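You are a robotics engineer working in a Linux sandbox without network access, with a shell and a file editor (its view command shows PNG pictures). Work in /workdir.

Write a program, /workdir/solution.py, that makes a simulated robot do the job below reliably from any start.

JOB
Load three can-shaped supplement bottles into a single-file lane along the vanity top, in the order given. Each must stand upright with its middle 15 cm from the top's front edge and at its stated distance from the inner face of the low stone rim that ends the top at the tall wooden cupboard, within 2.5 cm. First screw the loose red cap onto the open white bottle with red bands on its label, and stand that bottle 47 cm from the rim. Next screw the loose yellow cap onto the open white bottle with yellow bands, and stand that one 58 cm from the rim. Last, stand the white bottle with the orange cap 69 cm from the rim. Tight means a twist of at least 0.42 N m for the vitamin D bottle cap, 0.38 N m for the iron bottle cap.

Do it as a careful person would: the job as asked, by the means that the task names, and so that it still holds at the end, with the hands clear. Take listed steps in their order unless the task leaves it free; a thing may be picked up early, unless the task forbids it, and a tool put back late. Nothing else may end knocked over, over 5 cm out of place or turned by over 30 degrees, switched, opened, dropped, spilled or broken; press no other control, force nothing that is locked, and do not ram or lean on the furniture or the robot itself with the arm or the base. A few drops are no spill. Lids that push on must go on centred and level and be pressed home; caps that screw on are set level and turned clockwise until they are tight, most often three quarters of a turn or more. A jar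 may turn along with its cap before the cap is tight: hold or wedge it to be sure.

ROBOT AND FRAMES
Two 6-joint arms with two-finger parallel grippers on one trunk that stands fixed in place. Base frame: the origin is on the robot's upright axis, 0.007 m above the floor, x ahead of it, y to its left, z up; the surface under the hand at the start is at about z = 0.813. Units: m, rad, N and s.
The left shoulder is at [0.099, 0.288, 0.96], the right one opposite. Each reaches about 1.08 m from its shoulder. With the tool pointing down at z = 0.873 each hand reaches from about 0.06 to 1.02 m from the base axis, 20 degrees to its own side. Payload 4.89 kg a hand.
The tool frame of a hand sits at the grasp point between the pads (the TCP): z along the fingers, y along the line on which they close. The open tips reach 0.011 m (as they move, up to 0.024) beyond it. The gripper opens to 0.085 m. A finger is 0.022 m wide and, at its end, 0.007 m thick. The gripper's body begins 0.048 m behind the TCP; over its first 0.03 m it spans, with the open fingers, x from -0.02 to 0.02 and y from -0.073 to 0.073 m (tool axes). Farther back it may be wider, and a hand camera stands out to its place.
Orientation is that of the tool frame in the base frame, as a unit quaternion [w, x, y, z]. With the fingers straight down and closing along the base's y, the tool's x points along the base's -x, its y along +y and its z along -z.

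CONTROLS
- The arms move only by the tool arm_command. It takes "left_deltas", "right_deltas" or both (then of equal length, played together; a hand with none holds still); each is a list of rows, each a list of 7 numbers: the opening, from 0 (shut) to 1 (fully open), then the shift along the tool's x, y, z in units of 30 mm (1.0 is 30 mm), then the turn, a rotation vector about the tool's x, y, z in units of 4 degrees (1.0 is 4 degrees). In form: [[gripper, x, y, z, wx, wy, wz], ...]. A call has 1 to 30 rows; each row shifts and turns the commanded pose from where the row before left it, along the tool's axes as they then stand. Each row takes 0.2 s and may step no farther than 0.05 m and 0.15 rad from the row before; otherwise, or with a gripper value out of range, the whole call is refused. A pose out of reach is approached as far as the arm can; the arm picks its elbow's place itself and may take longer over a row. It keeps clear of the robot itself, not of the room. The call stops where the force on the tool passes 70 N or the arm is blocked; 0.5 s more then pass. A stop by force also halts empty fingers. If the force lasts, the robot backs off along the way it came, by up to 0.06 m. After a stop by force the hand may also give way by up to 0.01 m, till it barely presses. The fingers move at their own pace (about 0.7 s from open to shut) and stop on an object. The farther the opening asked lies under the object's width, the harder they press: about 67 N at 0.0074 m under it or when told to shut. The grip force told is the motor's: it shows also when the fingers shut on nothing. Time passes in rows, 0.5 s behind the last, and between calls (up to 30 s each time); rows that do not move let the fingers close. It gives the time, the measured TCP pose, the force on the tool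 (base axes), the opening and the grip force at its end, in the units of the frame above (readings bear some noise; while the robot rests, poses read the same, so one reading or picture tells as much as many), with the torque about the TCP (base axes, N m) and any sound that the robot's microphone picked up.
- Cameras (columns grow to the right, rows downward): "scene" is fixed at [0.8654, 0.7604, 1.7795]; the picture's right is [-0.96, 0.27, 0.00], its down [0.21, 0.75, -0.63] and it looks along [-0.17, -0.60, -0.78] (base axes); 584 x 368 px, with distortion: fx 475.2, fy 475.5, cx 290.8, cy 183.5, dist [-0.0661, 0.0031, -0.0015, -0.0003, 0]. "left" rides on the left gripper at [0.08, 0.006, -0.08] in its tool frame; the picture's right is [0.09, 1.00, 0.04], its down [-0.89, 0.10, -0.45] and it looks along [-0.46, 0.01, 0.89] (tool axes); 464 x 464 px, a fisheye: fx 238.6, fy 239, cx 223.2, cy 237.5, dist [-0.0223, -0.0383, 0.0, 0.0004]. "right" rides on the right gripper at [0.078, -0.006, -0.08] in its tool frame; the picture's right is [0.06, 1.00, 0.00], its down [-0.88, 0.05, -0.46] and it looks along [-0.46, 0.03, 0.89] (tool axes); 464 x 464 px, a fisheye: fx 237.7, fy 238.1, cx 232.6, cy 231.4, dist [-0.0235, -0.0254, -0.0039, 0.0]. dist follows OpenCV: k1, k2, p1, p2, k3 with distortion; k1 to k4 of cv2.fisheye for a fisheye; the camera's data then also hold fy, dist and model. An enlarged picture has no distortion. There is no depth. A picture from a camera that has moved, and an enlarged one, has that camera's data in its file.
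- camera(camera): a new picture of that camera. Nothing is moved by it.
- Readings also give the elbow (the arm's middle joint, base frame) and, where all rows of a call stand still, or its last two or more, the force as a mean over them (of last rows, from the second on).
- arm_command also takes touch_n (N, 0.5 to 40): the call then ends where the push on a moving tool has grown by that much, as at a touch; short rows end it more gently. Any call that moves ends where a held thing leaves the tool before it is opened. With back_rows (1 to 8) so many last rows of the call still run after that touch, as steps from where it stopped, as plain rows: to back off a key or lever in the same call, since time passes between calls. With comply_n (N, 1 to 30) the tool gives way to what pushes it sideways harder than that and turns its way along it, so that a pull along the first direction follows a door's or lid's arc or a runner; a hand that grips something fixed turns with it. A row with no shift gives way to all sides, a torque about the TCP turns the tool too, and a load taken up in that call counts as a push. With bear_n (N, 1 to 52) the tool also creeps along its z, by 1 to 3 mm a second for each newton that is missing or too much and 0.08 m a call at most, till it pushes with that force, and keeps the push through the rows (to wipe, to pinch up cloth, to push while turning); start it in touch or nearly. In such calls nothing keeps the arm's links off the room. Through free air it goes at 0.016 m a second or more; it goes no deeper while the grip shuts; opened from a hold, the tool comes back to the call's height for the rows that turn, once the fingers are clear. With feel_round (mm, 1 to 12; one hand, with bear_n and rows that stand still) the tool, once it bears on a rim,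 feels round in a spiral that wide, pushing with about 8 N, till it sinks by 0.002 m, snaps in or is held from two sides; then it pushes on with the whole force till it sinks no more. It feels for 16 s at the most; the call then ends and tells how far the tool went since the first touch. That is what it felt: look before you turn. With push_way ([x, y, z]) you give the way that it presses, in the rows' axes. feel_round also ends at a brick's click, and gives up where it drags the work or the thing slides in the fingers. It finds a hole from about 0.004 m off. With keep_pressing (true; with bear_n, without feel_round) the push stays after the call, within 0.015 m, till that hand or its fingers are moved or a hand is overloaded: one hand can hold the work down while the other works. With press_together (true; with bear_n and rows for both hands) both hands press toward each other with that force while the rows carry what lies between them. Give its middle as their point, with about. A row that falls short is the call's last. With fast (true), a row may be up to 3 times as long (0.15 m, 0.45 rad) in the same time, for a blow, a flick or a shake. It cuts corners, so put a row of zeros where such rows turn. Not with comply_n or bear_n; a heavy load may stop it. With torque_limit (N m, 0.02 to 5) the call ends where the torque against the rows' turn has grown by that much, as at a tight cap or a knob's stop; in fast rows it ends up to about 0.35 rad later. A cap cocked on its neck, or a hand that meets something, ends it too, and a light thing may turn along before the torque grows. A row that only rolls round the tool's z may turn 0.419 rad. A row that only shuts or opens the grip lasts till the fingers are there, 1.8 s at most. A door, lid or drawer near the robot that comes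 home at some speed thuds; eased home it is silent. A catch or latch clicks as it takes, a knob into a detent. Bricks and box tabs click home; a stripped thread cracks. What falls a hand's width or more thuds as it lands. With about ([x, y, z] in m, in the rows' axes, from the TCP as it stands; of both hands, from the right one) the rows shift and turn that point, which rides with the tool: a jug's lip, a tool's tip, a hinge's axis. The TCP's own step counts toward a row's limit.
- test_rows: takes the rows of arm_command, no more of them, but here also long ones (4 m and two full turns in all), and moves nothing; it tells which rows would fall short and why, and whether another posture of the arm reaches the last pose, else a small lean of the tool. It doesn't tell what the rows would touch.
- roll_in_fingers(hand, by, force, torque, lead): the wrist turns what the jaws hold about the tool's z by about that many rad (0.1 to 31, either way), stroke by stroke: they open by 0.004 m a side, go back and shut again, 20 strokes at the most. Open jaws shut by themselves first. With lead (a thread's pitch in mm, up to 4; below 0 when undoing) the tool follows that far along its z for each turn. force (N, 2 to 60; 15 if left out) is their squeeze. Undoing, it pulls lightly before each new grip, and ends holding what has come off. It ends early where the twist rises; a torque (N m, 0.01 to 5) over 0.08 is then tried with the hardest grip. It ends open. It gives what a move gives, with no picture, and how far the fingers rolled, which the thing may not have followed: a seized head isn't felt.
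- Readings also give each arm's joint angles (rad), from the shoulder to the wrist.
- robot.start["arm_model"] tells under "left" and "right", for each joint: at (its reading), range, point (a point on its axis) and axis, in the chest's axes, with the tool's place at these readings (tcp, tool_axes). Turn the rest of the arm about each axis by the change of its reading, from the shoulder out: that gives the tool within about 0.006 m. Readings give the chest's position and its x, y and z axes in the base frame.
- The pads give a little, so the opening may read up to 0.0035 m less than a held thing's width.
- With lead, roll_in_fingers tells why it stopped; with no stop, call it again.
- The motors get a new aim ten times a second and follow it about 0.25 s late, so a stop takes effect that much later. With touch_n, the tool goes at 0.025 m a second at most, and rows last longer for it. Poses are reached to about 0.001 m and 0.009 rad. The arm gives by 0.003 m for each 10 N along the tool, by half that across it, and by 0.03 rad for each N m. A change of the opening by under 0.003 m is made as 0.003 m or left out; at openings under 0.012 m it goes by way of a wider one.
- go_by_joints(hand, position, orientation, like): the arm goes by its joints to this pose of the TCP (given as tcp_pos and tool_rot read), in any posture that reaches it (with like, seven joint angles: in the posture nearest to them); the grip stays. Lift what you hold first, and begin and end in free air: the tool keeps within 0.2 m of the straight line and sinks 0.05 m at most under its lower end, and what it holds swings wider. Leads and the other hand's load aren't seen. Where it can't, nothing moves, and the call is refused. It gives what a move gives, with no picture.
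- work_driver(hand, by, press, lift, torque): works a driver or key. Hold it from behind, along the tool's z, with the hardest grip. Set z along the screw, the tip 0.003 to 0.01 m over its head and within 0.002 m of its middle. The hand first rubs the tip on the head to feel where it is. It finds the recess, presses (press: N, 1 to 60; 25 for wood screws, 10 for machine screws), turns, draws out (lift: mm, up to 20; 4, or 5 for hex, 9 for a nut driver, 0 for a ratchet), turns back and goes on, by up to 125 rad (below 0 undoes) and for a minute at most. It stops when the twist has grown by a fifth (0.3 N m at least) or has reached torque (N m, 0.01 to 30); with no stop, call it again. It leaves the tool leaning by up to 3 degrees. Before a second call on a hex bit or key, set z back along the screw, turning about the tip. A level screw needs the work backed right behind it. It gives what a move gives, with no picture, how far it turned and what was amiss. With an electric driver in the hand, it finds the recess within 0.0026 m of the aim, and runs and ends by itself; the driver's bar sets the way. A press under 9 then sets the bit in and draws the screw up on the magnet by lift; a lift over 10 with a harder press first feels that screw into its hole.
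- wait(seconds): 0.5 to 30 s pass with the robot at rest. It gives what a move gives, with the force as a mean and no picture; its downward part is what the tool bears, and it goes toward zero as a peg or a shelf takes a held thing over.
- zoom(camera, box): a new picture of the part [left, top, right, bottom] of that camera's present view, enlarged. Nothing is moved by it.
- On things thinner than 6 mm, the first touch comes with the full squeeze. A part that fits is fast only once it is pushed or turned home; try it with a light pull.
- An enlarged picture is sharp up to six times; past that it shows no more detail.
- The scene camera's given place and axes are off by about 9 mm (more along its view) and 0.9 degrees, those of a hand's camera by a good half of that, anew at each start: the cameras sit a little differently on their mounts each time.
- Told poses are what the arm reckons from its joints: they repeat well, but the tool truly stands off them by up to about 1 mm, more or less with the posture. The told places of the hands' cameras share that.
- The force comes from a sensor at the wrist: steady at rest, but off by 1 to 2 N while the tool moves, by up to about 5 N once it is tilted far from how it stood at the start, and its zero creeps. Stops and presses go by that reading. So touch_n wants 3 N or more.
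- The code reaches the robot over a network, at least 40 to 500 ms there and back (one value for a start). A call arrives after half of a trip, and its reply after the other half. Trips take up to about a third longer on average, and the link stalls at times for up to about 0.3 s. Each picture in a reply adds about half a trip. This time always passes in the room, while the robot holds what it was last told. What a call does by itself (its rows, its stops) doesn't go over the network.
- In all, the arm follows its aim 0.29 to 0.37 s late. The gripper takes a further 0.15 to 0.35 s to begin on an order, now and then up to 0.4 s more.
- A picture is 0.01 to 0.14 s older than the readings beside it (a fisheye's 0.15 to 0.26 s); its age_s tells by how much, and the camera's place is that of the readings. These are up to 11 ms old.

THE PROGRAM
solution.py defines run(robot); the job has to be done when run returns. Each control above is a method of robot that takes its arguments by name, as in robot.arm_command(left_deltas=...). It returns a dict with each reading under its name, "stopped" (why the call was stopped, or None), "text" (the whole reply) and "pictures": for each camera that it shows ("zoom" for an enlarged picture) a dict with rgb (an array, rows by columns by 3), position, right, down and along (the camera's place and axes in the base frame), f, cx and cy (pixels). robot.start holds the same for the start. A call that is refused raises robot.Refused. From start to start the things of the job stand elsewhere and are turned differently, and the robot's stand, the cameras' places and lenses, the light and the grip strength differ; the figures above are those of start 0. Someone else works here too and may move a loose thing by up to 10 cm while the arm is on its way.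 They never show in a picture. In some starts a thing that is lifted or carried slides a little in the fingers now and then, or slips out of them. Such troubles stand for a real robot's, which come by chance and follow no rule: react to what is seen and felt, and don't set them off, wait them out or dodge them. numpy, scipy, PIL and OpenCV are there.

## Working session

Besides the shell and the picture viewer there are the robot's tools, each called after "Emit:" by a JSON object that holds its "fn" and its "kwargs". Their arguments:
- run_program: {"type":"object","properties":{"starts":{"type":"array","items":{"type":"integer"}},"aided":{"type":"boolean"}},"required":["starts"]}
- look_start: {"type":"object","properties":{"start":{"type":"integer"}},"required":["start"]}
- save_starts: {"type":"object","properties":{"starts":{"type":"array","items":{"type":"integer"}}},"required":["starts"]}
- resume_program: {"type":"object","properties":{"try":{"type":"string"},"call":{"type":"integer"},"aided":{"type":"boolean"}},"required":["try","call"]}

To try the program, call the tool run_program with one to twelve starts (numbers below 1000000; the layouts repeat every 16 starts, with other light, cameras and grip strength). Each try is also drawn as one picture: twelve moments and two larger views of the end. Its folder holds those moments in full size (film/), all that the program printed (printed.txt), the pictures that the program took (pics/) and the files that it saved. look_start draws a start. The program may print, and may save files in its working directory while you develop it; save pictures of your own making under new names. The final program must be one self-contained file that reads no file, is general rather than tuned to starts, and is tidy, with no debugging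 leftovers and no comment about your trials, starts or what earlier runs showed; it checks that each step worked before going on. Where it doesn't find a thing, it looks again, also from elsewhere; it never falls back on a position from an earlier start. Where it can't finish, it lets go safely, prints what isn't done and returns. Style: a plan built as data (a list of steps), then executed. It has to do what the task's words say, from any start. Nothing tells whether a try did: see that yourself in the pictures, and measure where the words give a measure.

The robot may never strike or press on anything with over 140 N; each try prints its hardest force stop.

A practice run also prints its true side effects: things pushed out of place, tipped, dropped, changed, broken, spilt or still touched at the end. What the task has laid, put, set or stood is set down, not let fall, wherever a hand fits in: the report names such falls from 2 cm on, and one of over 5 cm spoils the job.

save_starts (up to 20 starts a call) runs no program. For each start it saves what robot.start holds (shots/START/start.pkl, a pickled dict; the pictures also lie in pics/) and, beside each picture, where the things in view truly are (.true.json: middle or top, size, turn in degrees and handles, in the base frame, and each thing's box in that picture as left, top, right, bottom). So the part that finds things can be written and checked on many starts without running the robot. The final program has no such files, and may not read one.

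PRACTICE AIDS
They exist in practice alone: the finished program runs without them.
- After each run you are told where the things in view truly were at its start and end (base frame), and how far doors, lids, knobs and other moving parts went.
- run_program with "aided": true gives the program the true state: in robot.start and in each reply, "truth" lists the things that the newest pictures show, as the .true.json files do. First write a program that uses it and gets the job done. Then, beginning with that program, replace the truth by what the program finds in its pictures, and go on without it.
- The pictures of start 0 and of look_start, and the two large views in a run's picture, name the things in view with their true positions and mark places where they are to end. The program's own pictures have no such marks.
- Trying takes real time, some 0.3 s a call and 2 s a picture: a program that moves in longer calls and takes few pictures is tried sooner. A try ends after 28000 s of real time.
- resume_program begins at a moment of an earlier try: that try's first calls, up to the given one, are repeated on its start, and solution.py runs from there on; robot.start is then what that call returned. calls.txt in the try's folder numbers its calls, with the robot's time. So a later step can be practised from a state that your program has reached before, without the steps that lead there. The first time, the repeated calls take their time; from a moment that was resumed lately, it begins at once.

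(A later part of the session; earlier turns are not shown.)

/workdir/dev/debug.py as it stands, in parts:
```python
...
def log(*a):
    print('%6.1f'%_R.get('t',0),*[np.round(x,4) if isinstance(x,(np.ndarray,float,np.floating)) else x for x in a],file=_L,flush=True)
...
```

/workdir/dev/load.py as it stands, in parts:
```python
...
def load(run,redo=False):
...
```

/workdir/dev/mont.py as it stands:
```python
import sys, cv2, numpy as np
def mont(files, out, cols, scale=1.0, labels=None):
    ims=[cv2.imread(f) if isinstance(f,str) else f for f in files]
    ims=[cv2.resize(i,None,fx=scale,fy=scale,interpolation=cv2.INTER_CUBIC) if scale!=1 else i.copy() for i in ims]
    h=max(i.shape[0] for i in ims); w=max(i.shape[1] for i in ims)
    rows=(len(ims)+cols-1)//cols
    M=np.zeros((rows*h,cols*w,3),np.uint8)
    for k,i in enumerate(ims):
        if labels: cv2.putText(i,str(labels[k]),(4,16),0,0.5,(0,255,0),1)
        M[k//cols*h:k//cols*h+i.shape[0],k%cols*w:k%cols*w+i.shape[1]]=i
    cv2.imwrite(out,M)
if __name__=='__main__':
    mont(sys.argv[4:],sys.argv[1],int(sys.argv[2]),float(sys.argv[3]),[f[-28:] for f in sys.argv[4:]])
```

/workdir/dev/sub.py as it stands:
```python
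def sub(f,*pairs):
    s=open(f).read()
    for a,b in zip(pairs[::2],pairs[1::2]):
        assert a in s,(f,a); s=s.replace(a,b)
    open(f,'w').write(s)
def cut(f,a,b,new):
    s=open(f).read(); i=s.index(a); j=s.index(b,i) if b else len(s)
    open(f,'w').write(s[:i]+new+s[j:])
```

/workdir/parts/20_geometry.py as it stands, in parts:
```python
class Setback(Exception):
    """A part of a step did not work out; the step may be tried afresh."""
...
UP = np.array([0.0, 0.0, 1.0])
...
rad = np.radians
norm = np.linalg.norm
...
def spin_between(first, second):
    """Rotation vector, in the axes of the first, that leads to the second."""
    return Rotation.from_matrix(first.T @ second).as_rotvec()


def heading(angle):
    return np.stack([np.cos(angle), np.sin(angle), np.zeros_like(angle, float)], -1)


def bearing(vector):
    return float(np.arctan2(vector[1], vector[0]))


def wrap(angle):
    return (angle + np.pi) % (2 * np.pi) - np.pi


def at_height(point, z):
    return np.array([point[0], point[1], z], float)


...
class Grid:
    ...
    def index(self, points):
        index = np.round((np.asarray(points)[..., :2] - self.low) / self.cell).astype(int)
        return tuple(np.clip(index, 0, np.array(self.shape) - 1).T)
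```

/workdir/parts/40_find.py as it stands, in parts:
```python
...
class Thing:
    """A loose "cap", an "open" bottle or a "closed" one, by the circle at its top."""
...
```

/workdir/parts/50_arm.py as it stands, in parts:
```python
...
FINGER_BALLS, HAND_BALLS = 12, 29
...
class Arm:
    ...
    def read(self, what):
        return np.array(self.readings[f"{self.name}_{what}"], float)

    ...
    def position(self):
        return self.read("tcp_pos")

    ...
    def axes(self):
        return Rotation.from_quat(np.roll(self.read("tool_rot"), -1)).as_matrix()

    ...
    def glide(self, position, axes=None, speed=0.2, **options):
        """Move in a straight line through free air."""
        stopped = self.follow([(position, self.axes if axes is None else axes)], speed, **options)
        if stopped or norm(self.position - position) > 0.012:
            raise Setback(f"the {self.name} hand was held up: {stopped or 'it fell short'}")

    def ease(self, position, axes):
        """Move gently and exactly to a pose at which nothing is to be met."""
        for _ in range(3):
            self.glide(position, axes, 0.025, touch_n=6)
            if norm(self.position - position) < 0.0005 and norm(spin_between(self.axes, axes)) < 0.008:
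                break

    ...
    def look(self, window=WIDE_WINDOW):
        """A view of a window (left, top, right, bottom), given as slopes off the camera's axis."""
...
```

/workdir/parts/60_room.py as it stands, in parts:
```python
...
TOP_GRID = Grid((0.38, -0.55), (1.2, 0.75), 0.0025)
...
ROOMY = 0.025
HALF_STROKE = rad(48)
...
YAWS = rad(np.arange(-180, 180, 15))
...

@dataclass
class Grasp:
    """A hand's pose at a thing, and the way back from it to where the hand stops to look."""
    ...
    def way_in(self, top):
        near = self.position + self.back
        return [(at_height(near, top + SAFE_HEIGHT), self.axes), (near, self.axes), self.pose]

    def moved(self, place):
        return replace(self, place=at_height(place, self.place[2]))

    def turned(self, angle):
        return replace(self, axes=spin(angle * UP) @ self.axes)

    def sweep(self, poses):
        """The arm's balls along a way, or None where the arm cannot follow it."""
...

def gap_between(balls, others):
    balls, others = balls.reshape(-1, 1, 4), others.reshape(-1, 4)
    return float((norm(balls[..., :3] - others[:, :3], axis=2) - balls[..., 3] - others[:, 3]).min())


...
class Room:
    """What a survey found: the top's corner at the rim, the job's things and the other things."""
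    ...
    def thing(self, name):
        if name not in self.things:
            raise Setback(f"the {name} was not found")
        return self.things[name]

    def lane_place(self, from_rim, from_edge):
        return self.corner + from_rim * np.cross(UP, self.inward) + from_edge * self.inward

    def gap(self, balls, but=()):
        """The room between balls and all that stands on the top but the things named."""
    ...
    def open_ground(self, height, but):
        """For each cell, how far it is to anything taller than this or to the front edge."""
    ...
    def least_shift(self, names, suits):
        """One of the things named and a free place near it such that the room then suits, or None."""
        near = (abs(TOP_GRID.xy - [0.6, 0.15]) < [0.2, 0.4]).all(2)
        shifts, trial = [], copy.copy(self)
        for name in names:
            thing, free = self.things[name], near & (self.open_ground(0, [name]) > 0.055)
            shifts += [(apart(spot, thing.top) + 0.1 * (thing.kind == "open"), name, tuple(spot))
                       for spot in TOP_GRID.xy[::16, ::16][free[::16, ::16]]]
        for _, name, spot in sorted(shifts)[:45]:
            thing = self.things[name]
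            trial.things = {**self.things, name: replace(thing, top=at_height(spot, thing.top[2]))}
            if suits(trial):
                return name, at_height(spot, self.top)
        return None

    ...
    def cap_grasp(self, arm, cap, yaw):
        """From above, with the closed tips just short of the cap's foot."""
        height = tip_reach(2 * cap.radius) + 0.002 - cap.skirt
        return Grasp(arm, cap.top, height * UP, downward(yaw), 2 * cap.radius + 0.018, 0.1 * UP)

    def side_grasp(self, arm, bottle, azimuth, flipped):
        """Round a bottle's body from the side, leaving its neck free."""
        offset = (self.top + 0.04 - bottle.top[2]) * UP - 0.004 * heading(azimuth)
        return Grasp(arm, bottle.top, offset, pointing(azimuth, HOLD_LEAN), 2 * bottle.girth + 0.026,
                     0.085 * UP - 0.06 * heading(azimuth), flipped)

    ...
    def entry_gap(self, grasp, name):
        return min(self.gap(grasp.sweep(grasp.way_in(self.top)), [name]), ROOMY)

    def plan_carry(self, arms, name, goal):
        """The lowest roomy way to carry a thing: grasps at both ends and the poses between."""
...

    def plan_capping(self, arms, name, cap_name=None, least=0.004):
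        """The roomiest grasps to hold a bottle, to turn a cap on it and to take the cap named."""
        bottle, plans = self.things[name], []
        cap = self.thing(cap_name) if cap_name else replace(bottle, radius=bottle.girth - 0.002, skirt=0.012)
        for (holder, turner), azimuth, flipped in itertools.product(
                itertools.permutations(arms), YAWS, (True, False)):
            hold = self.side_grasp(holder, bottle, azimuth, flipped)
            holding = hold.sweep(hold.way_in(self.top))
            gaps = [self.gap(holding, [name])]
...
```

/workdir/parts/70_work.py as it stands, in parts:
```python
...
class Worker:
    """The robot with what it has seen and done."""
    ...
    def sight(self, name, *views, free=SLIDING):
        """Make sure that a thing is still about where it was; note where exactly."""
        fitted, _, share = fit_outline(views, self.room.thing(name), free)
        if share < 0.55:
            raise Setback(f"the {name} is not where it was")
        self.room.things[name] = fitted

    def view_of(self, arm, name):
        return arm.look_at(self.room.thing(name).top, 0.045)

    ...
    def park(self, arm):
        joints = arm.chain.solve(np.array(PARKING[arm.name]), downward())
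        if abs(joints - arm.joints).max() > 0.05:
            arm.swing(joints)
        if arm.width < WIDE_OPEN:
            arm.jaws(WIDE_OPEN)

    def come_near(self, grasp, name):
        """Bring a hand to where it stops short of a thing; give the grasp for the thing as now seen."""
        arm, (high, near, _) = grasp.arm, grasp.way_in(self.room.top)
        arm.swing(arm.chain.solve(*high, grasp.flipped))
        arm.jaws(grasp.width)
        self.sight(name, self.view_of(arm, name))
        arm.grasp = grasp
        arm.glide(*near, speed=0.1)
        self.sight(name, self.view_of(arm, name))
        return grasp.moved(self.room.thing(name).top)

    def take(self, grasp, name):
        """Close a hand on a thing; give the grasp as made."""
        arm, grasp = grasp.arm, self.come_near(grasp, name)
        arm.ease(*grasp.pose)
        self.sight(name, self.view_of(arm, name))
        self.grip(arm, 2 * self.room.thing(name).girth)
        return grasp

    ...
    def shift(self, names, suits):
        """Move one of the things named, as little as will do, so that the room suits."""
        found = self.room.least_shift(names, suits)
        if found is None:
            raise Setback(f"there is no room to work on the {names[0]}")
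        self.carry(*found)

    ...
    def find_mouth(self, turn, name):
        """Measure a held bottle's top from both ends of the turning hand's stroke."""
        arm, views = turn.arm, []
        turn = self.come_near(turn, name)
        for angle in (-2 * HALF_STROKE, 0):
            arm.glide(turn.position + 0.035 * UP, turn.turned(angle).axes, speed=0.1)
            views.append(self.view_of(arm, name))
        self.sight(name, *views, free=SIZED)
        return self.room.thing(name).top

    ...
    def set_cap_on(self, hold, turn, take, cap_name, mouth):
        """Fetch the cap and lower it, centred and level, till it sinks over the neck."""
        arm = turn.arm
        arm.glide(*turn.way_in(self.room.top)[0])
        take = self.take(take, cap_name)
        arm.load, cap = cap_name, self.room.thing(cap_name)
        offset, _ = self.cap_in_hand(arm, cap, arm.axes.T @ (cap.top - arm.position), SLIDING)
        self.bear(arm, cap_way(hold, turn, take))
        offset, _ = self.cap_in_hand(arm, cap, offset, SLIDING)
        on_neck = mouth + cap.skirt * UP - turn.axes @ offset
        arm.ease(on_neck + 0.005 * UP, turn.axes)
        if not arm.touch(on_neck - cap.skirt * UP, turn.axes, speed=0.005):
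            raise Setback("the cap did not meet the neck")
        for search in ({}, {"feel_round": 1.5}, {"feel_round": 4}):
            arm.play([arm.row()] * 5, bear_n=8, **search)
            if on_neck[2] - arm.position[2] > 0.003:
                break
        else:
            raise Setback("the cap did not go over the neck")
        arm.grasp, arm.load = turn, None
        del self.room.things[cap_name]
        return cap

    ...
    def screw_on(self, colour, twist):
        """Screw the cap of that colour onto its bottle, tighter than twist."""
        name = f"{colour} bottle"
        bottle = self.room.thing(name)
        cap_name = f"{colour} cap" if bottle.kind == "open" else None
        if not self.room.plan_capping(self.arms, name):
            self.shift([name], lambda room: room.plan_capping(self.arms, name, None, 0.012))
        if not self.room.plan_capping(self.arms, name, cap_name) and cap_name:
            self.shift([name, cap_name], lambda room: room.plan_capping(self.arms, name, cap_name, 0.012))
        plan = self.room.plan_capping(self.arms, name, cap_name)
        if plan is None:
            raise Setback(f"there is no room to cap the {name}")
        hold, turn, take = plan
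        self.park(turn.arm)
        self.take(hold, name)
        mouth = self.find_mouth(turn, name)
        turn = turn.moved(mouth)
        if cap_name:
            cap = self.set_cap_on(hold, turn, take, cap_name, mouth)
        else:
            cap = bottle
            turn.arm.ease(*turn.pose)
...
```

Emit:
{"fn": "run_program", "kwargs": {"starts": [0,5,9,14]}}

```text
start 0: the program ran to its end; ended at 904 s after 455 calls; force stops 0; side effects: none; picture: runs/011_start0/film.png
truly, at the start (base frame, m): iron bottle middle [0.671, 0.345, 0.853], turned -143.0 degrees; middle of the vanity top top [0.864, 0.144, 0.813], turned -83.0 degrees; vitamin D bottle middle [0.531, 0.365, 0.857], turned 157.0 degrees; vitamin C bottle middle [0.996, -0.029, 0.85], turned -91.0 degrees; cough syrup cap middle [0.602, -0.279, 0.901], turned -143.0 degrees; antacid flip lid middle [0.65, -0.318, 0.933], turned to -0.0 degrees (shut 0.0, open 165.0); antacid bottle cap middle [0.65, -0.318, 0.926], turned -89.0 degrees; cough syrup bottle middle [0.602, -0.279, 0.86], turned -143.0 degrees; antacid bottle middle [0.65, -0.318, 0.871], turned -89.0 degrees; cream carton scrap middle [0.641, -0.402, 0.878], turned 14.0 degrees; caplet blister middle [0.634, -0.408, 0.867], turned -74.0 degrees; caplet blister middle [0.643, -0.4, 0.86], turned -67.0 degrees; caplet blister middle [0.644, -0.398, 0.853], turned -91.0 degrees; vitamin D bottle cap middle [0.732, 0.273, 0.819], turned -101.0 degrees; saline packet middle [0.745, -0.391, 0.867], turned 103.0 degrees; printer power key middle [0.815, 0.404, 0.857], slid to -0.0 (shut 0.0, open 0.002)
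truly, at the end (base frame, m): iron bottle middle [0.671, 0.345, 0.853], turned -143.0 degrees; middle of the vanity top top [0.864, 0.144, 0.813], turned -83.0 degrees; vitamin D bottle middle [0.531, 0.365, 0.857], turned 157.0 degrees; vitamin C bottle middle [0.996, -0.029, 0.85], turned -91.0 degrees; cough syrup cap middle [0.602, -0.279, 0.901], turned -143.0 degrees; antacid flip lid middle [0.65, -0.318, 0.933], turned to -0.0 degrees (shut 0.0, open 165.0); antacid bottle cap middle [0.65, -0.318, 0.926], turned -89.0 degrees; cream carton scrap middle [0.641, -0.402, 0.878], turned 14.0 degrees; caplet blister middle [0.634, -0.408, 0.867], turned -74.0 degrees; cough syrup bottle middle [0.602, -0.279, 0.86], turned -143.0 degrees; caplet blister middle [0.644, -0.398, 0.853], turned -91.0 degrees; gel tube cap middle [0.654, -0.434, 0.859], turned 12.0 degrees; antacid bottle middle [0.65, -0.318, 0.871], turned -89.0 degrees; cotton swab middle [0.643, -0.472, 0.852], turned -77.0 degrees; cold sore gel tube middle [0.661, -0.467, 0.856], turned 12.0 degrees; softgel blister middle [0.672, -0.541, 0.853], turned -84.0 degrees
truly, parts that move: antacid flip lid turns from 0 (shut) to 165 (open) degrees: -0 at the start, -0 to -0 on the way, -0 at the end; printer power key slides from 0 (shut) to 2 (open) mm: -0 at the start, -0 to -0 on the way, -0 at the end; next name key slides from 0 (shut) to 2 (open) mm: -0 at the start, -0 to -0 on the way, -0 at the end; print key slides from 0 (shut) to 2 (open) mm: -0 at the start, -0 to -0 on the way, -0 at the end; scale tare button slides from 0 (shut) to 2 (open) mm: -0 at the start, -0 to -0 on the way, -0 at the end; tape cover turns from 0 (shut) to 115 (open) degrees: -0 at the start, -0 to -0 on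 the way, -0 at the end; thermometer key slides from 0 (shut) to 2 (open) mm: -0 at the start, -0 to -0 on the way, -0 at the end; Monday lid turns from 0 (shut) to 125 (open) degrees: -0 at the start, -0 to -0 on the way, -0 at the end
Looking again, as there is no room to work on the red bottle.
Looking again, as there is no room to work on the red bottle.
Looking again, as there is no room to work on the red bottle.
Looking again, as there is no room to work on the red bottle.
Looking again, as there is no room to work on the red bottle.
Looking again, as there is no room to work on the red bottle.
Not done: screw the red cap onto the bottle with red bands.
Not done: stand that bottle 47 cm from the rim.
Not done: screw the yellow cap onto the bottle with yellow bands.
Not done: stand that bottle 58 cm from the rim.
Not done: stand the bottle with the orange cap 69 cm from the rim.

start 5: the program ran to its end; ended at 1012 s after 427 calls; force stops 0; side effects: none; picture: runs/011_start5/film.png
truly, at the start (base frame, m): iron bottle middle [0.57, 0.12, 0.859], turned -80.0 degrees; middle of the vanity top top [0.815, 0.052, 0.819], turned -92.0 degrees; vitamin D bottle middle [0.569, 0.034, 0.863], turned -64.0 degrees; vitamin C bottle middle [0.923, -0.12, 0.857], turned -92.0 degrees; antacid flip lid middle [0.544, -0.368, 0.94], turned to -0.0 degrees (shut 0.0, open 165.0); cough syrup cap middle [0.492, -0.316, 0.908], turned -103.0 degrees; antacid bottle cap middle [0.545, -0.368, 0.933], turned -148.0 degrees; printer power key middle [0.781, 0.278, 0.864], slid to -0.0 (shut 0.0, open 0.002); next name key middle [0.804, 0.253, 0.864], slid to -0.0 (shut 0.0, open 0.002); vitamin D bottle cap middle [0.691, 0.206, 0.826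], turned -71.0 degrees; print key middle [0.826, 0.227, 0.864], slid to -0.0 (shut 0.0, open 0.002); cough syrup bottle middle [0.492, -0.316, 0.866], turned -103.0 degrees; antacid bottle middle [0.545, -0.368, 0.878], turned -148.0 degrees; label printer middle [0.857, 0.277, 0.841], turned -48.0 degrees; tape cover middle [0.877, 0.319, 0.863], turned to -0.0 degrees (shut 0.0, open 115.0); softgel blister middle [0.718, -0.158, 0.823], turned -62.0 degrees
truly, at the end (base frame, m): iron bottle middle [0.61, -0.254, 0.859], turned -83.0 degrees; middle of the vanity top top [0.815, 0.052, 0.819], turned -92.0 degrees; vitamin D bottle middle [0.613, -0.144, 0.863], turned -65.0 degrees; vitamin C bottle middle [0.617, -0.032, 0.857], turned -77.0 degrees; antacid flip lid middle [0.544, -0.368, 0.94], turned to -0.0 degrees (shut 0.0, open 165.0); antacid bottle cap middle [0.545, -0.368, 0.933], turned -148.0 degrees; cough syrup cap middle [0.492, -0.316, 0.908], turned -103.0 degrees; cream carton scrap middle [0.513, -0.454, 0.885], turned 6.0 degrees; caplet blister middle [0.504, -0.459, 0.873], turned -83.0 degrees; caplet blister middle [0.514, -0.452, 0.866], turned -76.0 degrees; caplet blister middle [0.515, -0.45, 0.859], turned -100.0 degrees; cough syrup bottle middle [0.492, -0.316, 0.866], turned -103.0 degrees; antacid bottle middle [0.545, -0.368, 0.878], turned -148.0 degrees; cotton swab middle [0.504, -0.524, 0.858], turned -86.0 degrees; cold sore gel tube middle [0.522, -0.521, 0.862], turned 3.0 degrees; medicine organizer case middle [0.563, -0.525, 0.87], turned -86.0 degrees
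truly, parts that move: antacid flip lid turns from 0 (shut) to 165 (open) degrees: -0 at the start, -0 to -0 on the way, -0 at the end; printer power key slides from 0 (shut) to 2 (open) mm: -0 at the start, -0 to -0 on the way, -0 at the end; next name key slides from 0 (shut) to 2 (open) mm: -0 at the start, -0 to -0 on the way, -0 at the end; print key slides from 0 (shut) to 2 (open) mm: -0 at the start, -0 to -0 on the way, -0 at the end; tape cover turns from 0 (shut) to 115 (open) degrees: -0 at the start, -0 to -0 on the way, -0 at the end; green carton flap turns from 0 (shut) to 95 (open) degrees: 62 at the start, 62 to 62 on the way, 62 at the end; scale tare button slides from 0 (shut) to 2 (open) mm: -0 at the start, -0 to -0 on the way, -0 at the end; thermometer key slides from 0 (shut) to 2 (open) mm: -0 at the start, -0 to -0 on the way, -0 at the end
Done: screw the red cap onto the bottle with red bands.
Done: stand that bottle 47 cm from the rim.
Done: screw the yellow cap onto the bottle with yellow bands.
Done: stand that bottle 58 cm from the rim.
Done: stand the bottle with the orange cap 69 cm from the rim.
All three bottles stand capped in the lane.

start 9: the program ran to its end; ended at 1005 s after 463 calls; force stops 0; side effects: none; picture: runs/011_start9/film.png
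truly, at the start (base frame, m): 
truly, at the end (base frame, m): iron bottle middle [0.612, -0.295, 0.856], turned -14.0 degrees; middle of the vanity top top [0.841, -0.008, 0.816], turned -97.0 degrees; vitamin D bottle middle [0.625, -0.188, 0.86], turned 3.0 degrees; vitamin C bottle middle [0.636, -0.077, 0.854], turned -30.0 degrees; antacid flip lid middle [0.534, -0.403, 0.937], turned to -0.0 degrees (shut 0.0, open 165.0); antacid bottle cap middle [0.534, -0.403, 0.93], turned -65.0 degrees; cough syrup cap middle [0.494, -0.351, 0.905], turned -101.0 degrees; cream carton scrap middle [0.497, -0.486, 0.882], turned 1.0 degrees; caplet blister middle [0.495, -0.486, 0.878], turned -94.0 degrees; caplet blister middle [0.488, -0.491, 0.871], turned -88.0 degrees; cough syrup bottle middle [0.494, -0.351, 0.863], turned -101.0 degrees; antacid bottle middle [0.534, -0.403, 0.875], turned -65.0 degrees; caplet blister middle [0.498, -0.485, 0.864], turned -81.0 degrees; caplet blister middle [0.5, -0.483, 0.856], turned -104.0 degrees; cotton swab middle [0.482, -0.555, 0.855], turned -91.0 degrees; cold sore gel tube middle [0.5, -0.554, 0.859], turned -2.0 degrees
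truly, parts that move: antacid flip lid turns from 0 (shut) to 165 (open) degrees: -0 at the start, -0 to -0 on the way, -0 at the end; printer power key slides from 0 (shut) to 2 (open) mm: -0 at the start, -0 to -0 on the way, -0 at the end; next name key slides from 0 (shut) to 2 (open) mm: -0 at the start, -0 to -0 on the way, -0 at the end; print key slides from 0 (shut) to 2 (open) mm: -0 at the start, -0 to -0 on the way, -0 at the end; thermometer key slides from 0 (shut) to 2 (open) mm: -0 at the start, -0 to -0 on the way, -0 at the end; tape cover turns from 0 (shut) to 115 (open) degrees: -0 at the start, -0 to -0 on the way, -0 at the end; Monday lid turns from 0 (shut) to 125 (open) degrees: -0 at the start, -0 to -0 on the way, -0 at the end; left drawer slides from 0 (shut) to 340 (open) mm: 0 at the start, 0 to 0 on the way, 0 at the end
Done: screw the red cap onto the bottle with red bands.
Done: stand that bottle 47 cm from the rim.
Done: screw the yellow cap onto the bottle with yellow bands.
Done: stand that bottle 58 cm from the rim.
Done: stand the bottle with the orange cap 69 cm from the rim.
All three bottles stand capped in the lane.

start 14: the program ran to its end; ended at 1261 s after 679 calls; force stops 0; side effects: none; picture: runs/011_start14/film.png
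truly, at the start (base frame, m): iron bottle middle [0.575, -0.053, 0.863], turned -17.0 degrees; middle of the vanity top top [0.868, 0.185, 0.823], turned -85.0 degrees; vitamin D bottle middle [0.568, 0.483, 0.867], turned -103.0 degrees; vitamin C bottle middle [0.988, 0.017, 0.86], turned -85.0 degrees; cough syrup cap middle [0.599, -0.22, 0.911], turned -130.0 degrees; antacid flip lid middle [0.654, -0.263, 0.944], turned to -0.0 degrees (shut 0.0, open 165.0); antacid bottle cap middle [0.654, -0.263, 0.936], turned -131.0 degrees; cough syrup bottle middle [0.599, -0.22, 0.87], turned -130.0 degrees; antacid bottle middle [0.654, -0.263, 0.881], turned -131.0 degrees; cream carton scrap middle [0.633, -0.356, 0.888], turned 13.0 degrees; caplet blister middle [0.632, -0.355, 0.884], turned -82.0 degrees; caplet blister middle [0.626, -0.362, 0.877], turned -76.0 degrees; caplet blister middle [0.634, -0.354, 0.87], turned -69.0 degrees; caplet blister middle [0.635, -0.352, 0.863], turned -92.0 degrees; vitamin D bottle cap middle [0.718, 0.318, 0.829], turned -136.0 degrees; saline packet middle [0.737, -0.348, 0.877], turned 102.0 degrees
truly, at the end (base frame, m): iron bottle middle [0.703, -0.144, 0.863], turned -29.0 degrees; middle of the vanity top top [0.868, 0.185, 0.823], turned -85.0 degrees; vitamin D bottle middle [0.568, 0.483, 0.867], turned -103.0 degrees; vitamin C bottle middle [0.988, 0.017, 0.86], turned -85.0 degrees; vitamin D bottle cap middle [0.718, 0.318, 0.829], turned -136.0 degrees; printer power key middle [0.819, 0.456, 0.867], slid to -0.0 (shut 0.0, open 0.002); next name key middle [0.824, 0.422, 0.867], slid to -0.0 (shut 0.0, open 0.002); print key middle [0.828, 0.389, 0.867], slid to -0.0 (shut 0.0, open 0.002);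 teaspoon middle [0.814, 0.592, 0.83], turned 10.0 degrees; tumbler middle [0.816, 0.672, 0.868], turned -85.0 degrees; label printer middle [0.882, 0.412, 0.845], turned -82.0 degrees; cream carton scrap middle [0.633, -0.356, 0.888], turned 13.0 degrees; antacid flip lid middle [0.654, -0.263, 0.944], turned to -0.0 degrees (shut 0.0, open 165.0); caplet blister middle [0.632, -0.355, 0.884], turned -82.0 degrees; caplet blister middle [0.626, -0.362, 0.877], turned -76.0 degrees; cough syrup cap middle [0.599, -0.22, 0.911], turned -130.0 degrees
truly, parts that move: antacid flip lid turns from 0 (shut) to 165 (open) degrees: -0 at the start, -0 to -0 on the way, -0 at the end; print key slides from 0 (shut) to 2 (open) mm: -0 at the start, -0 to -0 on the way, -0 at the end; printer power key slides from 0 (shut) to 2 (open) mm: -0 at the start, -0 to -0 on the way, -0 at the end; next name key slides from 0 (shut) to 2 (open) mm: -0 at the start, -0 to -0 on the way, -0 at the end; scale tare button slides from 0 (shut) to 2 (open) mm: -0 at the start, -0 to -0 on the way, -0 at the end; tape cover turns from 0 (shut) to 115 (open) degrees: -0 at the start, -0 to -0 on the way, -0 at the end; thermometer key slides from 0 (shut) to 2 (open) mm: -0 at the start, -0 to -0 on the way, -0 at the end; Monday lid turns from 0 (shut) to 125 (open) degrees: -0 at the start, -0 to -0 on the way, -0 at the end
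Done: screw the red cap onto the bottle with red bands.
Done: stand that bottle 47 cm from the rim.
Looking again, as the yellow bottle is not where it was.
Looking again, as the yellow bottle is not where it was.
Looking again, as the yellow bottle is not where it was.
Looking again, as the yellow bottle is not where it was.
Looking again, as the yellow bottle is not where it was.
Looking again, as the yellow bottle is not where it was.
Not done: screw the yellow cap onto the bottle with yellow bands.
Not done: stand that bottle 58 cm from the rim.
Not done: stand the bottle with the orange cap 69 cm from the rim.
```

```bash
cd /workdir && grep -B4 -m2 SETBACK runs/011_start14/log.txt | cut -c1-170; cat > dev/summ.py <<'E'
import sys,re,glob
for d in sorted(glob.glob(f'/workdir/runs/{sys.argv[1]}*')):
    L=open(d+'/log.txt').read().split('\n'); print(d.split('/')[-1])
    sh=sorted((float(l.split('share ')[1]),l.split()[2]) for l in L if re.search(r'fit \d',l)); print('  shares',sh[:4])
    o=[]
    for l in L:
        if 'set_cap_on/touch' in l or re.search(r'(set_cap_on|seat) [lr]',l): o.append(('F' if 'feel_round' in l else 'b' if 'bear_n' in l else '\n  T')+re.search(r' ([\d.]+) *\] o',l)[1])
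        if re.search(r'run_down [lr]',l): o.append('s' if 'STOP' not in l else 'S')
        if re.search(r'tighten [lr]',l): o.append(re.search(r'Tz (\S+)',l)[1]+'/'+re.search(r' g (\d+)',l)[1])
        if re.search(r'closed \w+ 2 5',l): o.append('seat'+l[l.index('d_mm')+4:])
        if 'SETBACK' in l or 'REFUSED' in l or 'ound' in l.replace('feel_round','').replace('found',''): o.append('\n  !!'+l[:200])
    print(' '.join(o)[1:])
E
python dev/summ.py 011 | uniq -f2
cat > dev/plan.py <<'E'
exec(open('/workdir/dev/load.py').read())
st=pickle.load(open('/workdir/shots/0/start.pkl','rb'))
class R: start=st
def d(g):
    if g is None: return None
    z=g.axes[:,2]; y=g.axes[:,1]
    return f"{g.arm.name[0]} yaw{np.degrees(wrap(bearing(y)-np.pi/2)):.0f} lean{np.degrees(np.arccos(min(1,-z[2]))):.0f} f{int(g.flipped)} st{g.strain:.1f}"
arms=Worker(R).arms
def getroom(f):
    c,i,th,cl=pickle.load(open(f,'rb')) if isinstance(f,str) else f
    return Room(c,i,{k:Thing(**t) for k,t in th.items()},cl.copy())
E
cat > /tmp/t.py <<'E'
exec(open('/workdir/dev/plan.py').read())
room=getroom('/workdir/runs/011_start0/room0.pkl'); n='red bottle'
print([d(g) for g in room.plan_capping(arms,n) or []])
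b=room.things[n]
for x in (.54,.58,.62,.66,.7):
    o=[]
    for y in np.arange(.05,.5,.04):
        room.things[n]=replace(b,top=np.array([x,y,b.top[2]]))
        o.append('%d%d%d'%(room.open_ground(0,[n])[TOP_GRID.index([x,y])]>.055,bool(room.plan_capping(arms,n,None,.012)),bool(room.plan_capping(arms,n,'red cap',.012))))
    print(x,*o)
E
python /tmp/t.py
```

```text
 433.9 #218 take/ease/glide l [0.5681 0.4827 0.8789] o 0.0741 g 0.2 F [-0.8, 0.4, 0.4] Tz 0.03 {'touch_n': 6} 
 435.8 #219 take/ease/glide l [0.5691 0.4835 0.8798] o 0.0741 g 0.1 F [-0.4, 0.8, 0.3] Tz 0.01 {'touch_n': 6} 
 437.7 #220 take/ease/glide l [0.5685 0.4842 0.8798] o 0.0741 g 0.1 F [-0.9, 0.4, 0.0] Tz 0.02 {'touch_n': 6} 
 437.7 fit 20 open yellow 1 2 top [0.5677 0.4838 0.9108] d_mm [-1.1  0.1  0. ] r 0.0184 tilt 0.0 share 0.42
 437.7 SETBACK the yellow bottle is not where it was
--
 593.7 fit 22 open yellow 1 2 top [0.5687 0.4833 0.9107] d_mm [0.3 0.7 0. ] r 0.0184 tilt 0.0 share 0.61
 599.3 #309 take/ease/glide l [0.5688 0.483  0.8803] o 0.0741 g 0.0 F [-0.5, 0.1, 0.9] Tz 0.03 {'touch_n': 6} 
 601.2 #310 take/ease/glide l [0.5683 0.4835 0.8796] o 0.0741 g 0.0 F [-0.5, -0.2, 1.2] Tz 0.03 {'touch_n': 6} 
 601.2 fit 23 open yellow 1 2 top [0.5687 0.4821 0.9107] d_mm [-0.  -1.2  0. ] r 0.0184 tilt 0.0 share 0.5
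 601.2 SETBACK the yellow bottle is not where it was
011_start0
  !! 159.7 SETBACK there is no room to work on the red bottle 
  !! 887.4 SETBACK there is no room to work on the red bottle
011_start14
  shares [(0.34, '35'), (0.42, '20'), (0.43, '29'), (0.46, '26')]
  T0.9269 b0.9214 s s s S 0.05/33 0.52/32 0.55/32 0.68/32 seat [-0.  -0.2 -0.1] r 0.0216 tilt 0.6 share 0.93 
  !! 437.7 SETBACK the yellow bottle is not where it was 
  !!1089.8 SETBACK the yellow bottle is not where it was 
  !!1252.4 SETBACK the yellow bottle is not where it was
011_start5
  shares [(0.61, '20'), (0.66, '2'), (0.68, '11'), (0.82, '10')]
  T0.9228 b0.9226 F0.9224 F0.917 s s s S 0.09/51 0.09/52 0.29/52 0.52/52 0.66/52 seat [0.8 2.2 0.1] r 0.0218 tilt 0.4 share 0.88 
  T0.9301 b0.9241 s s s S 0.53/52 0.52/52 0.67/52 seat [-0.1 -0.4 -0. ] r 0.0239 tilt 0.4 share 0.98
011_start9
  shares [(0.66, '24'), (0.8, '16'), (0.84, '8'), (0.86, '7')]
  T0.9147 b0.9145 s s s S 0.15/40 0.43/40 0.53/40 0.69/40 seat [ 0.6 -0.2 -0.1] r 0.0219 tilt 2.0 share 0.94 
  T0.9221 b0.9219 s s s S 0.11/35 0.12/35 0.18/35 0.04/35 0.09/35 0.27/35 0.43/35 0.47/35 0.57/35 0.64/35 seat [ 0.9 -0.2  0.1] r 0.0241 tilt 0.8 share 1.0
['r yaw-105 lean77 f1 st0.8', 'l yaw-57 lean0 f0 st0.2', None]
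0.54 011 011 011 011 010 010 000 000 000 000 100 100
0.58 011 111 111 110 110 110 110 000 000 000 100 100
0.62 111 111 111 110 110 110 110 110 100 100 100 100
0.66 111 111 111 110 110 010 010 110 110 100 100 100
0.7 111 011 010 010 010 010 010 010 100 100 100 100
```

```bash
cd /workdir/runs && python ../dev/mont.py ../view/a.png 6 .65 011_start14/f01[89].jpg 011_start14/f020.jpg 011_start5/f020.jpg 011_start5/f002.jpg 011_start9/f024.jpg; cat > /tmp/t.py <<'E'
exec(open('/workdir/dev/plan.py').read())
room=getroom('/workdir/runs/011_start0/room0.pkl'); n='red bottle'; b=room.things[n]; cap=room.things['red cap']; t,h=arms
for xy in((.671,.345),(.62,.25)):
 b=replace(b,top=at_height(xy,b.top[2]))
 for az in (60,75,90):
  hold=room.side_grasp(h,b,rad(az),True); H=hold.sweep(hold.way_in(room.top))
  if H is None: continue
  take=room.cap_grasp(t,cap,rad(-60)); F=take.sweep([take.pose])[0]; H=H[-1]
  D=norm(F[:,None,:3]-H[:,:3],axis=2)-F[:,None,3]-H[:,3]; i,j=np.unravel_index(D.argmin(),D.shape); print(xy,az,round(D.min(),3),i,j,np.round(F[i],3),np.round(H[j],3))
E
python /tmp/t.py
```

```text
(0.671, 0.345) 60 -0.026 31 31 [0.615 0.166 1.079 0.047] [0.574 0.156 1.026 0.047]
(0.671, 0.345) 75 -0.033 32 31 [0.642 0.16  1.079 0.047] [0.638 0.133 1.024 0.047]
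(0.62, 0.25) 60 0.038 15 16 [0.695 0.118 0.871 0.02 ] [0.635 0.169 0.866 0.021]
(0.62, 0.25) 75 0.02 15 17 [0.695 0.118 0.871 0.02 ] [0.648 0.156 0.871 0.021]
(0.62, 0.25) 90 0.007 16 25 [0.69  0.115 0.893 0.021] [0.62  0.11  0.884 0.043]
```

View /workdir/view/a.png

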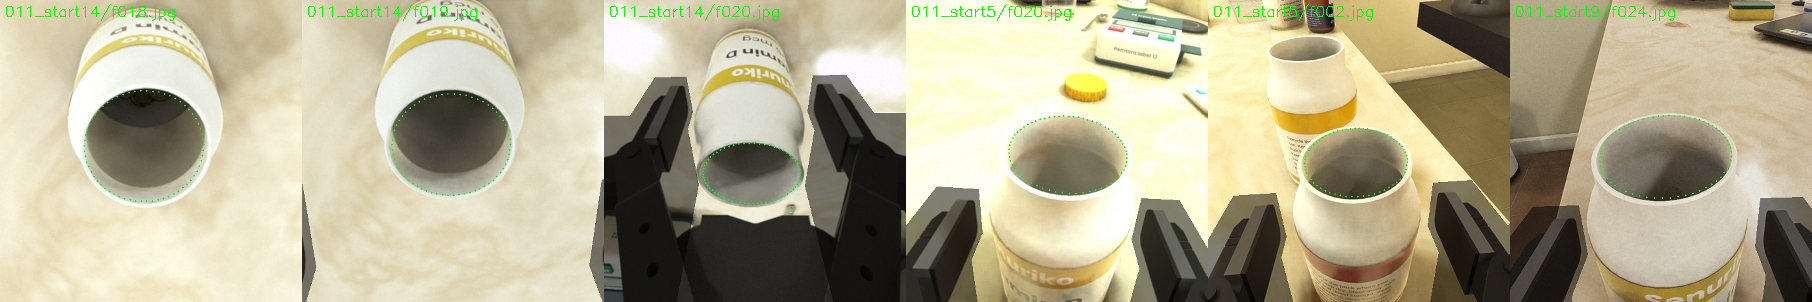

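```bash
cd /workdir && awk '/fit 5 /,/run_down r/' runs/011_start5/log.txt | grep -v jaws | cut -c1-160 | head -24; python - <<'E'
exec(open('dev/sub.py').read())
sub('parts/50_arm.py','''        for _ in range(3):
            self.glide(position, axes, 0.025, touch_n=6)
            if norm(self.position - position) < 0.0005 and norm(spin_between(self.axes, axes)) < 0.008:
                break''','''        for _ in range(2):
            self.glide(position, axes, 0.025, touch_n=6)
            if norm(self.position - position) < 0.001 and norm(spin_between(self.axes, axes)) < 0.012:
                break''')
sub('parts/60_room.py','sorted(shifts)[:45]','sorted(shifts)','0.085 * UP - 0.06 * heading(azimuth)','0.1 * UP - 0.065 * heading(azimuth)')
cut('parts/60_room.py','    def plan_capping(',None,'''    def cappings(self, arms, name, cap_name=None, least=0.004):
        """Ways to cap a bottle: their worth and the grasps to hold it, turn the cap and take that."""
        bottle = self.things[name]
        cap = self.thing(cap_name) if cap_name else replace(bottle, radius=bottle.girth - 0.0025, skirt=0.012)
        for (holder, turner), azimuth, flipped in itertools.product(
                itertools.permutations(arms), YAWS, (True, False)):
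            hold = self.side_grasp(holder, bottle, azimuth, flipped)
            turn = self.cap_grasp(turner, replace(cap, top=bottle.top), azimuth + np.pi + HALF_STROKE)
            stroke_end, holding = turn.turned(-2 * HALF_STROKE), hold.sweep([hold.pose])
            if holding is None or (holding[0, HAND_BALLS:] @ [0, 0, 1, -1]).min() < self.top + 0.02:
                continue
            turning = turn.sweep(turn.way_in(self.top) + [stroke_end.pose])
            if turning is None:
                continue
            gaps = [self.gap(hold.sweep(hold.way_in(self.top)), [name]),
                    self.gap(turning, [name]), gap_between_arms(turning, holding),
                    0.03 - 0.015 * max(hold.strain, turn.strain, stroke_end.strain)]
            if min(gaps) < least:
                continue
            if not cap_name:
                yield roominess(gaps), hold, turn, None
                continue
            for swing in rad([0, -30, 30, -60, 60, -90, 90]):
                take = self.cap_grasp(turner, cap, azimuth + np.pi + swing)
                fetching = take.sweep([take.pose])
                if fetching is None or gap_between_arms(fetching, holding) < least:
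                    continue
                fetching = take.sweep(take.way_in(self.top) + cap_way(hold, turn, take))
                if fetching is not None:
                    more = [self.gap(fetching, [cap_name]) + 0.003, gap_between_arms(fetching, holding)]
                    if min(more) > least:
                        yield roominess(gaps + more) - 0.001 * abs(swing), hold, turn, take


def roominess(gaps):
    """The worth of a plan with these gaps; the first is the holding arm's, which lies lowest."""
    capped = np.minimum(gaps, ROOMY)
    return capped.min() + capped.sum() / 2 + 0.1 * min(gaps[0], 0.06)


def cap_way(hold, turn, take):
    """From a loose cap up and across to above its bottle, round the camera of the holding hand."""
    above = turn.position + 0.035 * UP
    start, ahead = at_height(take.position, above[2]), heading(bearing(hold.axes[:, 2]))
    aside, square = np.cross(UP, ahead), turn.turned(-HALF_STROKE).axes
    way = [(start, take.axes)]
    if (start - above) @ ahead < 0:
        way.append((above + 0.02 * ahead + np.copysign(0.1, (start - above) @ aside) * aside, square))
    return way + [(above + 0.02 * ahead, square), (above, turn.axes)]
''')
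cut('parts/60_room.py','def gap_between(','@dataclass\nclass Room','''def gap_between_arms(moving, still):
    """The room between two arms' balls; the hands, whose shape is known best, may come nearer."""
    gaps = norm(moving[:, :, None, :3] - still[0, :, :3], axis=3) - moving[..., 3:] - still[0, :, 3]
    gaps[:, :HAND_BALLS, :HAND_BALLS] += 0.018
    return float(gaps.min()) - 0.012


''')
sub('parts/70_work.py','if share < 0.55:','if share < 0.3:',
'''        self.sight(name, self.view_of(arm, name))
        arm.grasp = grasp
        arm.glide(*near, speed=0.1)
        self.sight(name, self.view_of(arm, name))
        return grasp.moved(self.room.thing(name).top)
''','''        arm.grasp = grasp
        arm.glide(*near, speed=0.1)
''','''def come_near(self, grasp, name):
        """Bring a hand to where it stops short of a thing; give the grasp for the thing as now seen."""''','''def come_near(self, grasp):
        """Bring a hand to where it stops short of a thing to look."""''',
'''        arm, grasp = grasp.arm, self.come_near(grasp, name)
''','''        arm = grasp.arm
        self.come_near(grasp)
        self.sight(name, self.view_of(arm, name))
        grasp = grasp.moved(self.room.thing(name).top)
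''','turn = self.come_near(turn, name)','self.come_near(turn)',
'{"feel_round": 1.5}, {"feel_round": 4}','{"feel_round": 3}, {"feel_round": 6}')
cut('parts/70_work.py','        if not self.room.plan_capping(self.arms, name):','        self.park(turn.arm)','''        if not any(self.room.cappings(self.arms, name)):
            self.shift([name], lambda room: any(room.cappings(self.arms, name, None, 0.012)))
        if cap_name and not any(self.room.cappings(self.arms, name, cap_name)):
            self.shift([name, cap_name], lambda room: any(room.cappings(self.arms, name, cap_name, 0.012)))
        ways = list(self.room.cappings(self.arms, name, cap_name))
        if not ways:
            raise Setback(f"there is no room to cap the {name}")
        _, hold, turn, take = max(ways, key=lambda way: way[0])
''')
E
cat >> dev/plan.py <<'E'
def dry(room,verbose=True):
    out=[]
    def carry(b,goal):
        t=time.time(); p=room.plan_carry(arms,b,goal)
        out.append(('  carry',b,p and (d(p[0]),d(p[2]),'lift %.3f'%(p[1][0][0][2]-p[0].position[2]),'gaps %.3f %.3f'%(room.entry_gap(p[0],b),room.entry_gap(p[2],b))),'%.1fs'%(time.time()-t)))
        room.things[b].top=at_height(goal,room.things[b].top[2])
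    for col,dist in(('red',.47),('yellow',.58),('orange',.69)):
        b=col+' bottle'; c=col+' cap'
        if c in room.things:
            t=time.time()
            for nm,cn in(([b],None),([b,c],c)):
                if not any(room.cappings(arms,b,cn)):
                    sp=room.least_shift(nm,lambda r:any(r.cappings(arms,b,cn,.012))); out.append(('  SHIFT',sp and (sp[0],np.round(room.things[sp[0]].top[:2],2),np.round(sp[1][:2],2))))
                    if sp: carry(*sp)
            p=max(room.cappings(arms,b,c),key=lambda w:w[0],default=None)
            out.append(('  cap',col,p and ([d(g) for g in p[1:]],'gaps %.3f %.3f'%(room.entry_gap(p[1],b),room.entry_gap(p[3],c))),'%.1fs'%(time.time()-t)))
            cap=room.things.pop(c); room.things[b]=replace(cap,kind='closed',top=room.things[b].top+.003*UP)
        carry(b,room.lane_place(dist,.15))
    if verbose:
        for o in out: print(*o)
    return out
E
cat > /tmp/t.py <<'E'
exec(open('/workdir/dev/plan.py').read())
for s in(0,9,14): print(s); dry(getroom(f'/workdir/runs/011_start{s}/room0.pkl'))
E
python /tmp/t.py
```

```text
 239.0 fit 5 open red 2 4 top [0.5693 0.1196 0.8991] d_mm [0.5 0.  0.6] r 0.017 tilt 0.0 share 1.0
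 242.4 #107 screw_on/set_cap_on/glide r [0.5691 0.1199 1.0286] o 0.0623 g 0.0 F [-0.4, 0.9, -0.7] Tz -0.02  
 244.2 #108 take/come_near/swing r [0.6993 0.0783 1.0287] o 0.0623 g 0.1 F [-1.3, 0.3, 0.7] Tz 0.0  
 247.3 fit 7 cap red 1 2 top [0.6994 0.079  0.8303] d_mm [-0.   0.2  0. ] r 0.0218 tilt 0.0 share 0.98
 251.0 #112 take/come_near/glide r [0.699  0.0792 0.9428] o 0.0623 g 0.1 F [-0.3, 0.4, 0.3] Tz 0.02  
 251.0 fit 8 cap red 1 2 top [0.699  0.0791 0.8303] d_mm [-0.4  0.1  0. ] r 0.0218 tilt 0.0 share 1.0
 257.9 #114 take/ease/glide r [0.6984 0.0789 0.8417] o 0.0623 g 0.1 F [-0.8, 0.2, 0.9] Tz 0.01 {'touch_n': 6} 
 260.2 #115 take/ease/glide r [0.6995 0.0795 0.8427] o 0.0623 g 0.0 F [-0.5, 0.4, 0.4] Tz 0.01 {'touch_n': 6} 
 262.5 #116 take/ease/glide r [0.6984 0.0789 0.8428] o 0.0623 g 0.0 F [-0.3, 0.8, 0.4] Tz 0.02 {'touch_n': 6} 
 262.5 fit 9 cap red 1 2 top [0.6988 0.0794 0.8303] d_mm [-0.2  0.3  0. ] r 0.0218 tilt 0.0 share 0.98
 267.3 fit 10 cap red 1 2 top [0.6986 0.0786 0.8303] d_mm [-0.2 -0.8  0. ] r 0.0218 tilt 0.0 share 0.82
 273.4 #121 screw_on/set_cap_on/bear r [0.5687 0.1198 0.9448] o 0.0439 g 31.4 F [-0.4, 1.0, 0.4] Tz 0.0  
 273.4 fit 11 cap red 1 2 top [0.5682 0.1197 0.9321] d_mm [-0.7  0.2  0. ] r 0.0218 tilt 0.0 share 0.68
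 277.0 #123 set_cap_on/ease/glide r [0.57   0.1196 0.9287] o 0.0439 g 31.6 F [-0.5, 0.5, 0.4] Tz -0.01 {'touch_n': 6} 
 280.0 #124 screw_on/set_cap_on/touch r [0.5699 0.1198 0.9228] o 0.0439 g 31.3 F [-0.3, 0.6, 1.0] Tz 0.0 {'touch_n': 4} STOP the force on the tool changed by as
 283.5 #126 _run_module_as_main/screw_on/set_cap_on r [0.5699 0.12   0.9226] o 0.0439 g 32.2 F [-0.7, -0.7, 8.2] Tz 0.01 {'bear_n': 8} 
 300.8 #127 _run_module_as_main/screw_on/set_cap_on r [0.5703 0.1201 0.9224] o 0.0439 g 31.7 F [-3.6, 0.2, 8.5] Tz -0.03 {'bear_n': 8, 'feel_round': 1.5} 
 306.5 #128 _run_module_as_main/screw_on/set_cap_on r [0.5682 0.1207 0.917 ] o 0.0439 g 31.8 F [0.1, -0.1, 1.9] Tz 0.0 {'bear_n': 8, 'feel_round': 4} STOP it sa
 311.2 #129 _run_module_as_main/screw_on/run_down r [0.5686 0.1205 0.916 ] o 0.0439 g 31.6 F [2.0, 1.1, 4.7] Tz 0.02 {'bear_n': 6, 'torque_limit': 0.2} 
0
  SHIFT ('red bottle', array([0.67, 0.34]), array([0.62, 0.29]))
  carry red bottle ('l yaw0 lean0 f0 st0.2', 'l yaw0 lean0 f0 st0.2', 'lift 0.015', 'gaps 0.025 0.025') 1.3s
  cap red (['r yaw-120 lean77 f1 st0.3', 'l yaw-72 lean0 f0 st0.2', 'l yaw-120 lean0 f0 st0.2'], 'gaps 0.025 0.025') 3.9s
  carry red bottle ('r yaw-75 lean20 f0 st0.5', 'r yaw-75 lean20 f0 st0.2', 'lift 0.015', 'gaps 0.025 0.025') 1.5s
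  cap yellow (['r yaw-90 lean77 f1 st0.7', 'l yaw-42 lean0 f0 st0.3', 'l yaw-90 lean0 f0 st0.2'], 'gaps 0.025 0.025') 0.5s
  carry yellow bottle ('l yaw-30 lean0 f0 st0.3', 'l yaw-30 lean0 f0 st0.2', 'lift 0.015', 'gaps 0.025 0.025') 1.4s
  carry orange bottle ('r yaw-180 lean32 f0 st1.8', 'r yaw165 lean32 f0 st0.4', 'lift 0.045', 'gaps 0.010 0.025') 1.1s
9
  cap red (['r yaw-120 lean77 f1 st0.2', 'l yaw-72 lean0 f0 st0.2', 'l yaw-180 lean0 f0 st0.8'], 'gaps 0.025 0.025') 1.0s
  carry red bottle ('r yaw75 lean0 f0 st0.4', 'r yaw75 lean0 f0 st0.2', 'lift 0.015', 'gaps 0.025 0.025') 1.5s
  SHIFT ('yellow cap', array([0.73, 0.14]), array([0.74, 0.21]))
  carry yellow cap ('l yaw-15 lean0 f0 st0.2', 'l yaw-15 lean0 f0 st0.2', 'lift 0.015', 'gaps 0.025 0.025') 0.3s
  cap yellow (['r yaw-105 lean77 f1 st0.4', 'l yaw-57 lean0 f0 st0.2', 'l yaw-135 lean0 f0 st0.3'], 'gaps 0.025 0.025') 1.4s
  carry yellow bottle ('l yaw-45 lean0 f0 st0.2', 'l yaw-45 lean0 f0 st0.3', 'lift 0.015', 'gaps 0.025 0.025') 1.5s
  carry orange bottle ('r yaw-105 lean20 f0 st0.4', 'r yaw-60 lean20 f0 st0.2', 'lift 0.030', 'gaps 0.025 0.023') 1.3s
14
  cap red (['r yaw-30 lean77 f0 st0.4', 'l yaw18 lean0 f0 st0.1', 'l yaw-30 lean0 f0 st0.2'], 'gaps 0.025 0.025') 1.1s
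  carry red bottle ('r yaw15 lean0 f0 st0.2', 'r yaw15 lean0 f0 st0.1', 'lift 0.015', 'gaps 0.025 0.025') 1.5s
  SHIFT ('yellow bottle', array([0.57, 0.48]), array([0.58, 0.41]))
  carry yellow bottle ('l yaw15 lean0 f0 st0.2', 'l yaw15 lean0 f0 st0.2', 'lift 0.015', 'gaps 0.025 0.025') 0.9s
  cap yellow (['r yaw-105 lean77 f1 st0.6', 'l yaw-57 lean0 f0 st0.2', 'l yaw-135 lean0 f0 st0.3'], 'gaps 0.025 0.025') 1.4s
  carry yellow bottle ('l yaw-30 lean0 f0 st0.2', 'l yaw-30 lean0 f0 st0.2', 'lift 0.015', 'gaps 0.025 0.025') 1.2s
  carry orange bottle ('l yaw-180 lean44 f0 st1.4', 'l yaw-180 lean44 f0 st0.9', 'lift 0.030', 'gaps 0.022 0.023') 0.9s
```

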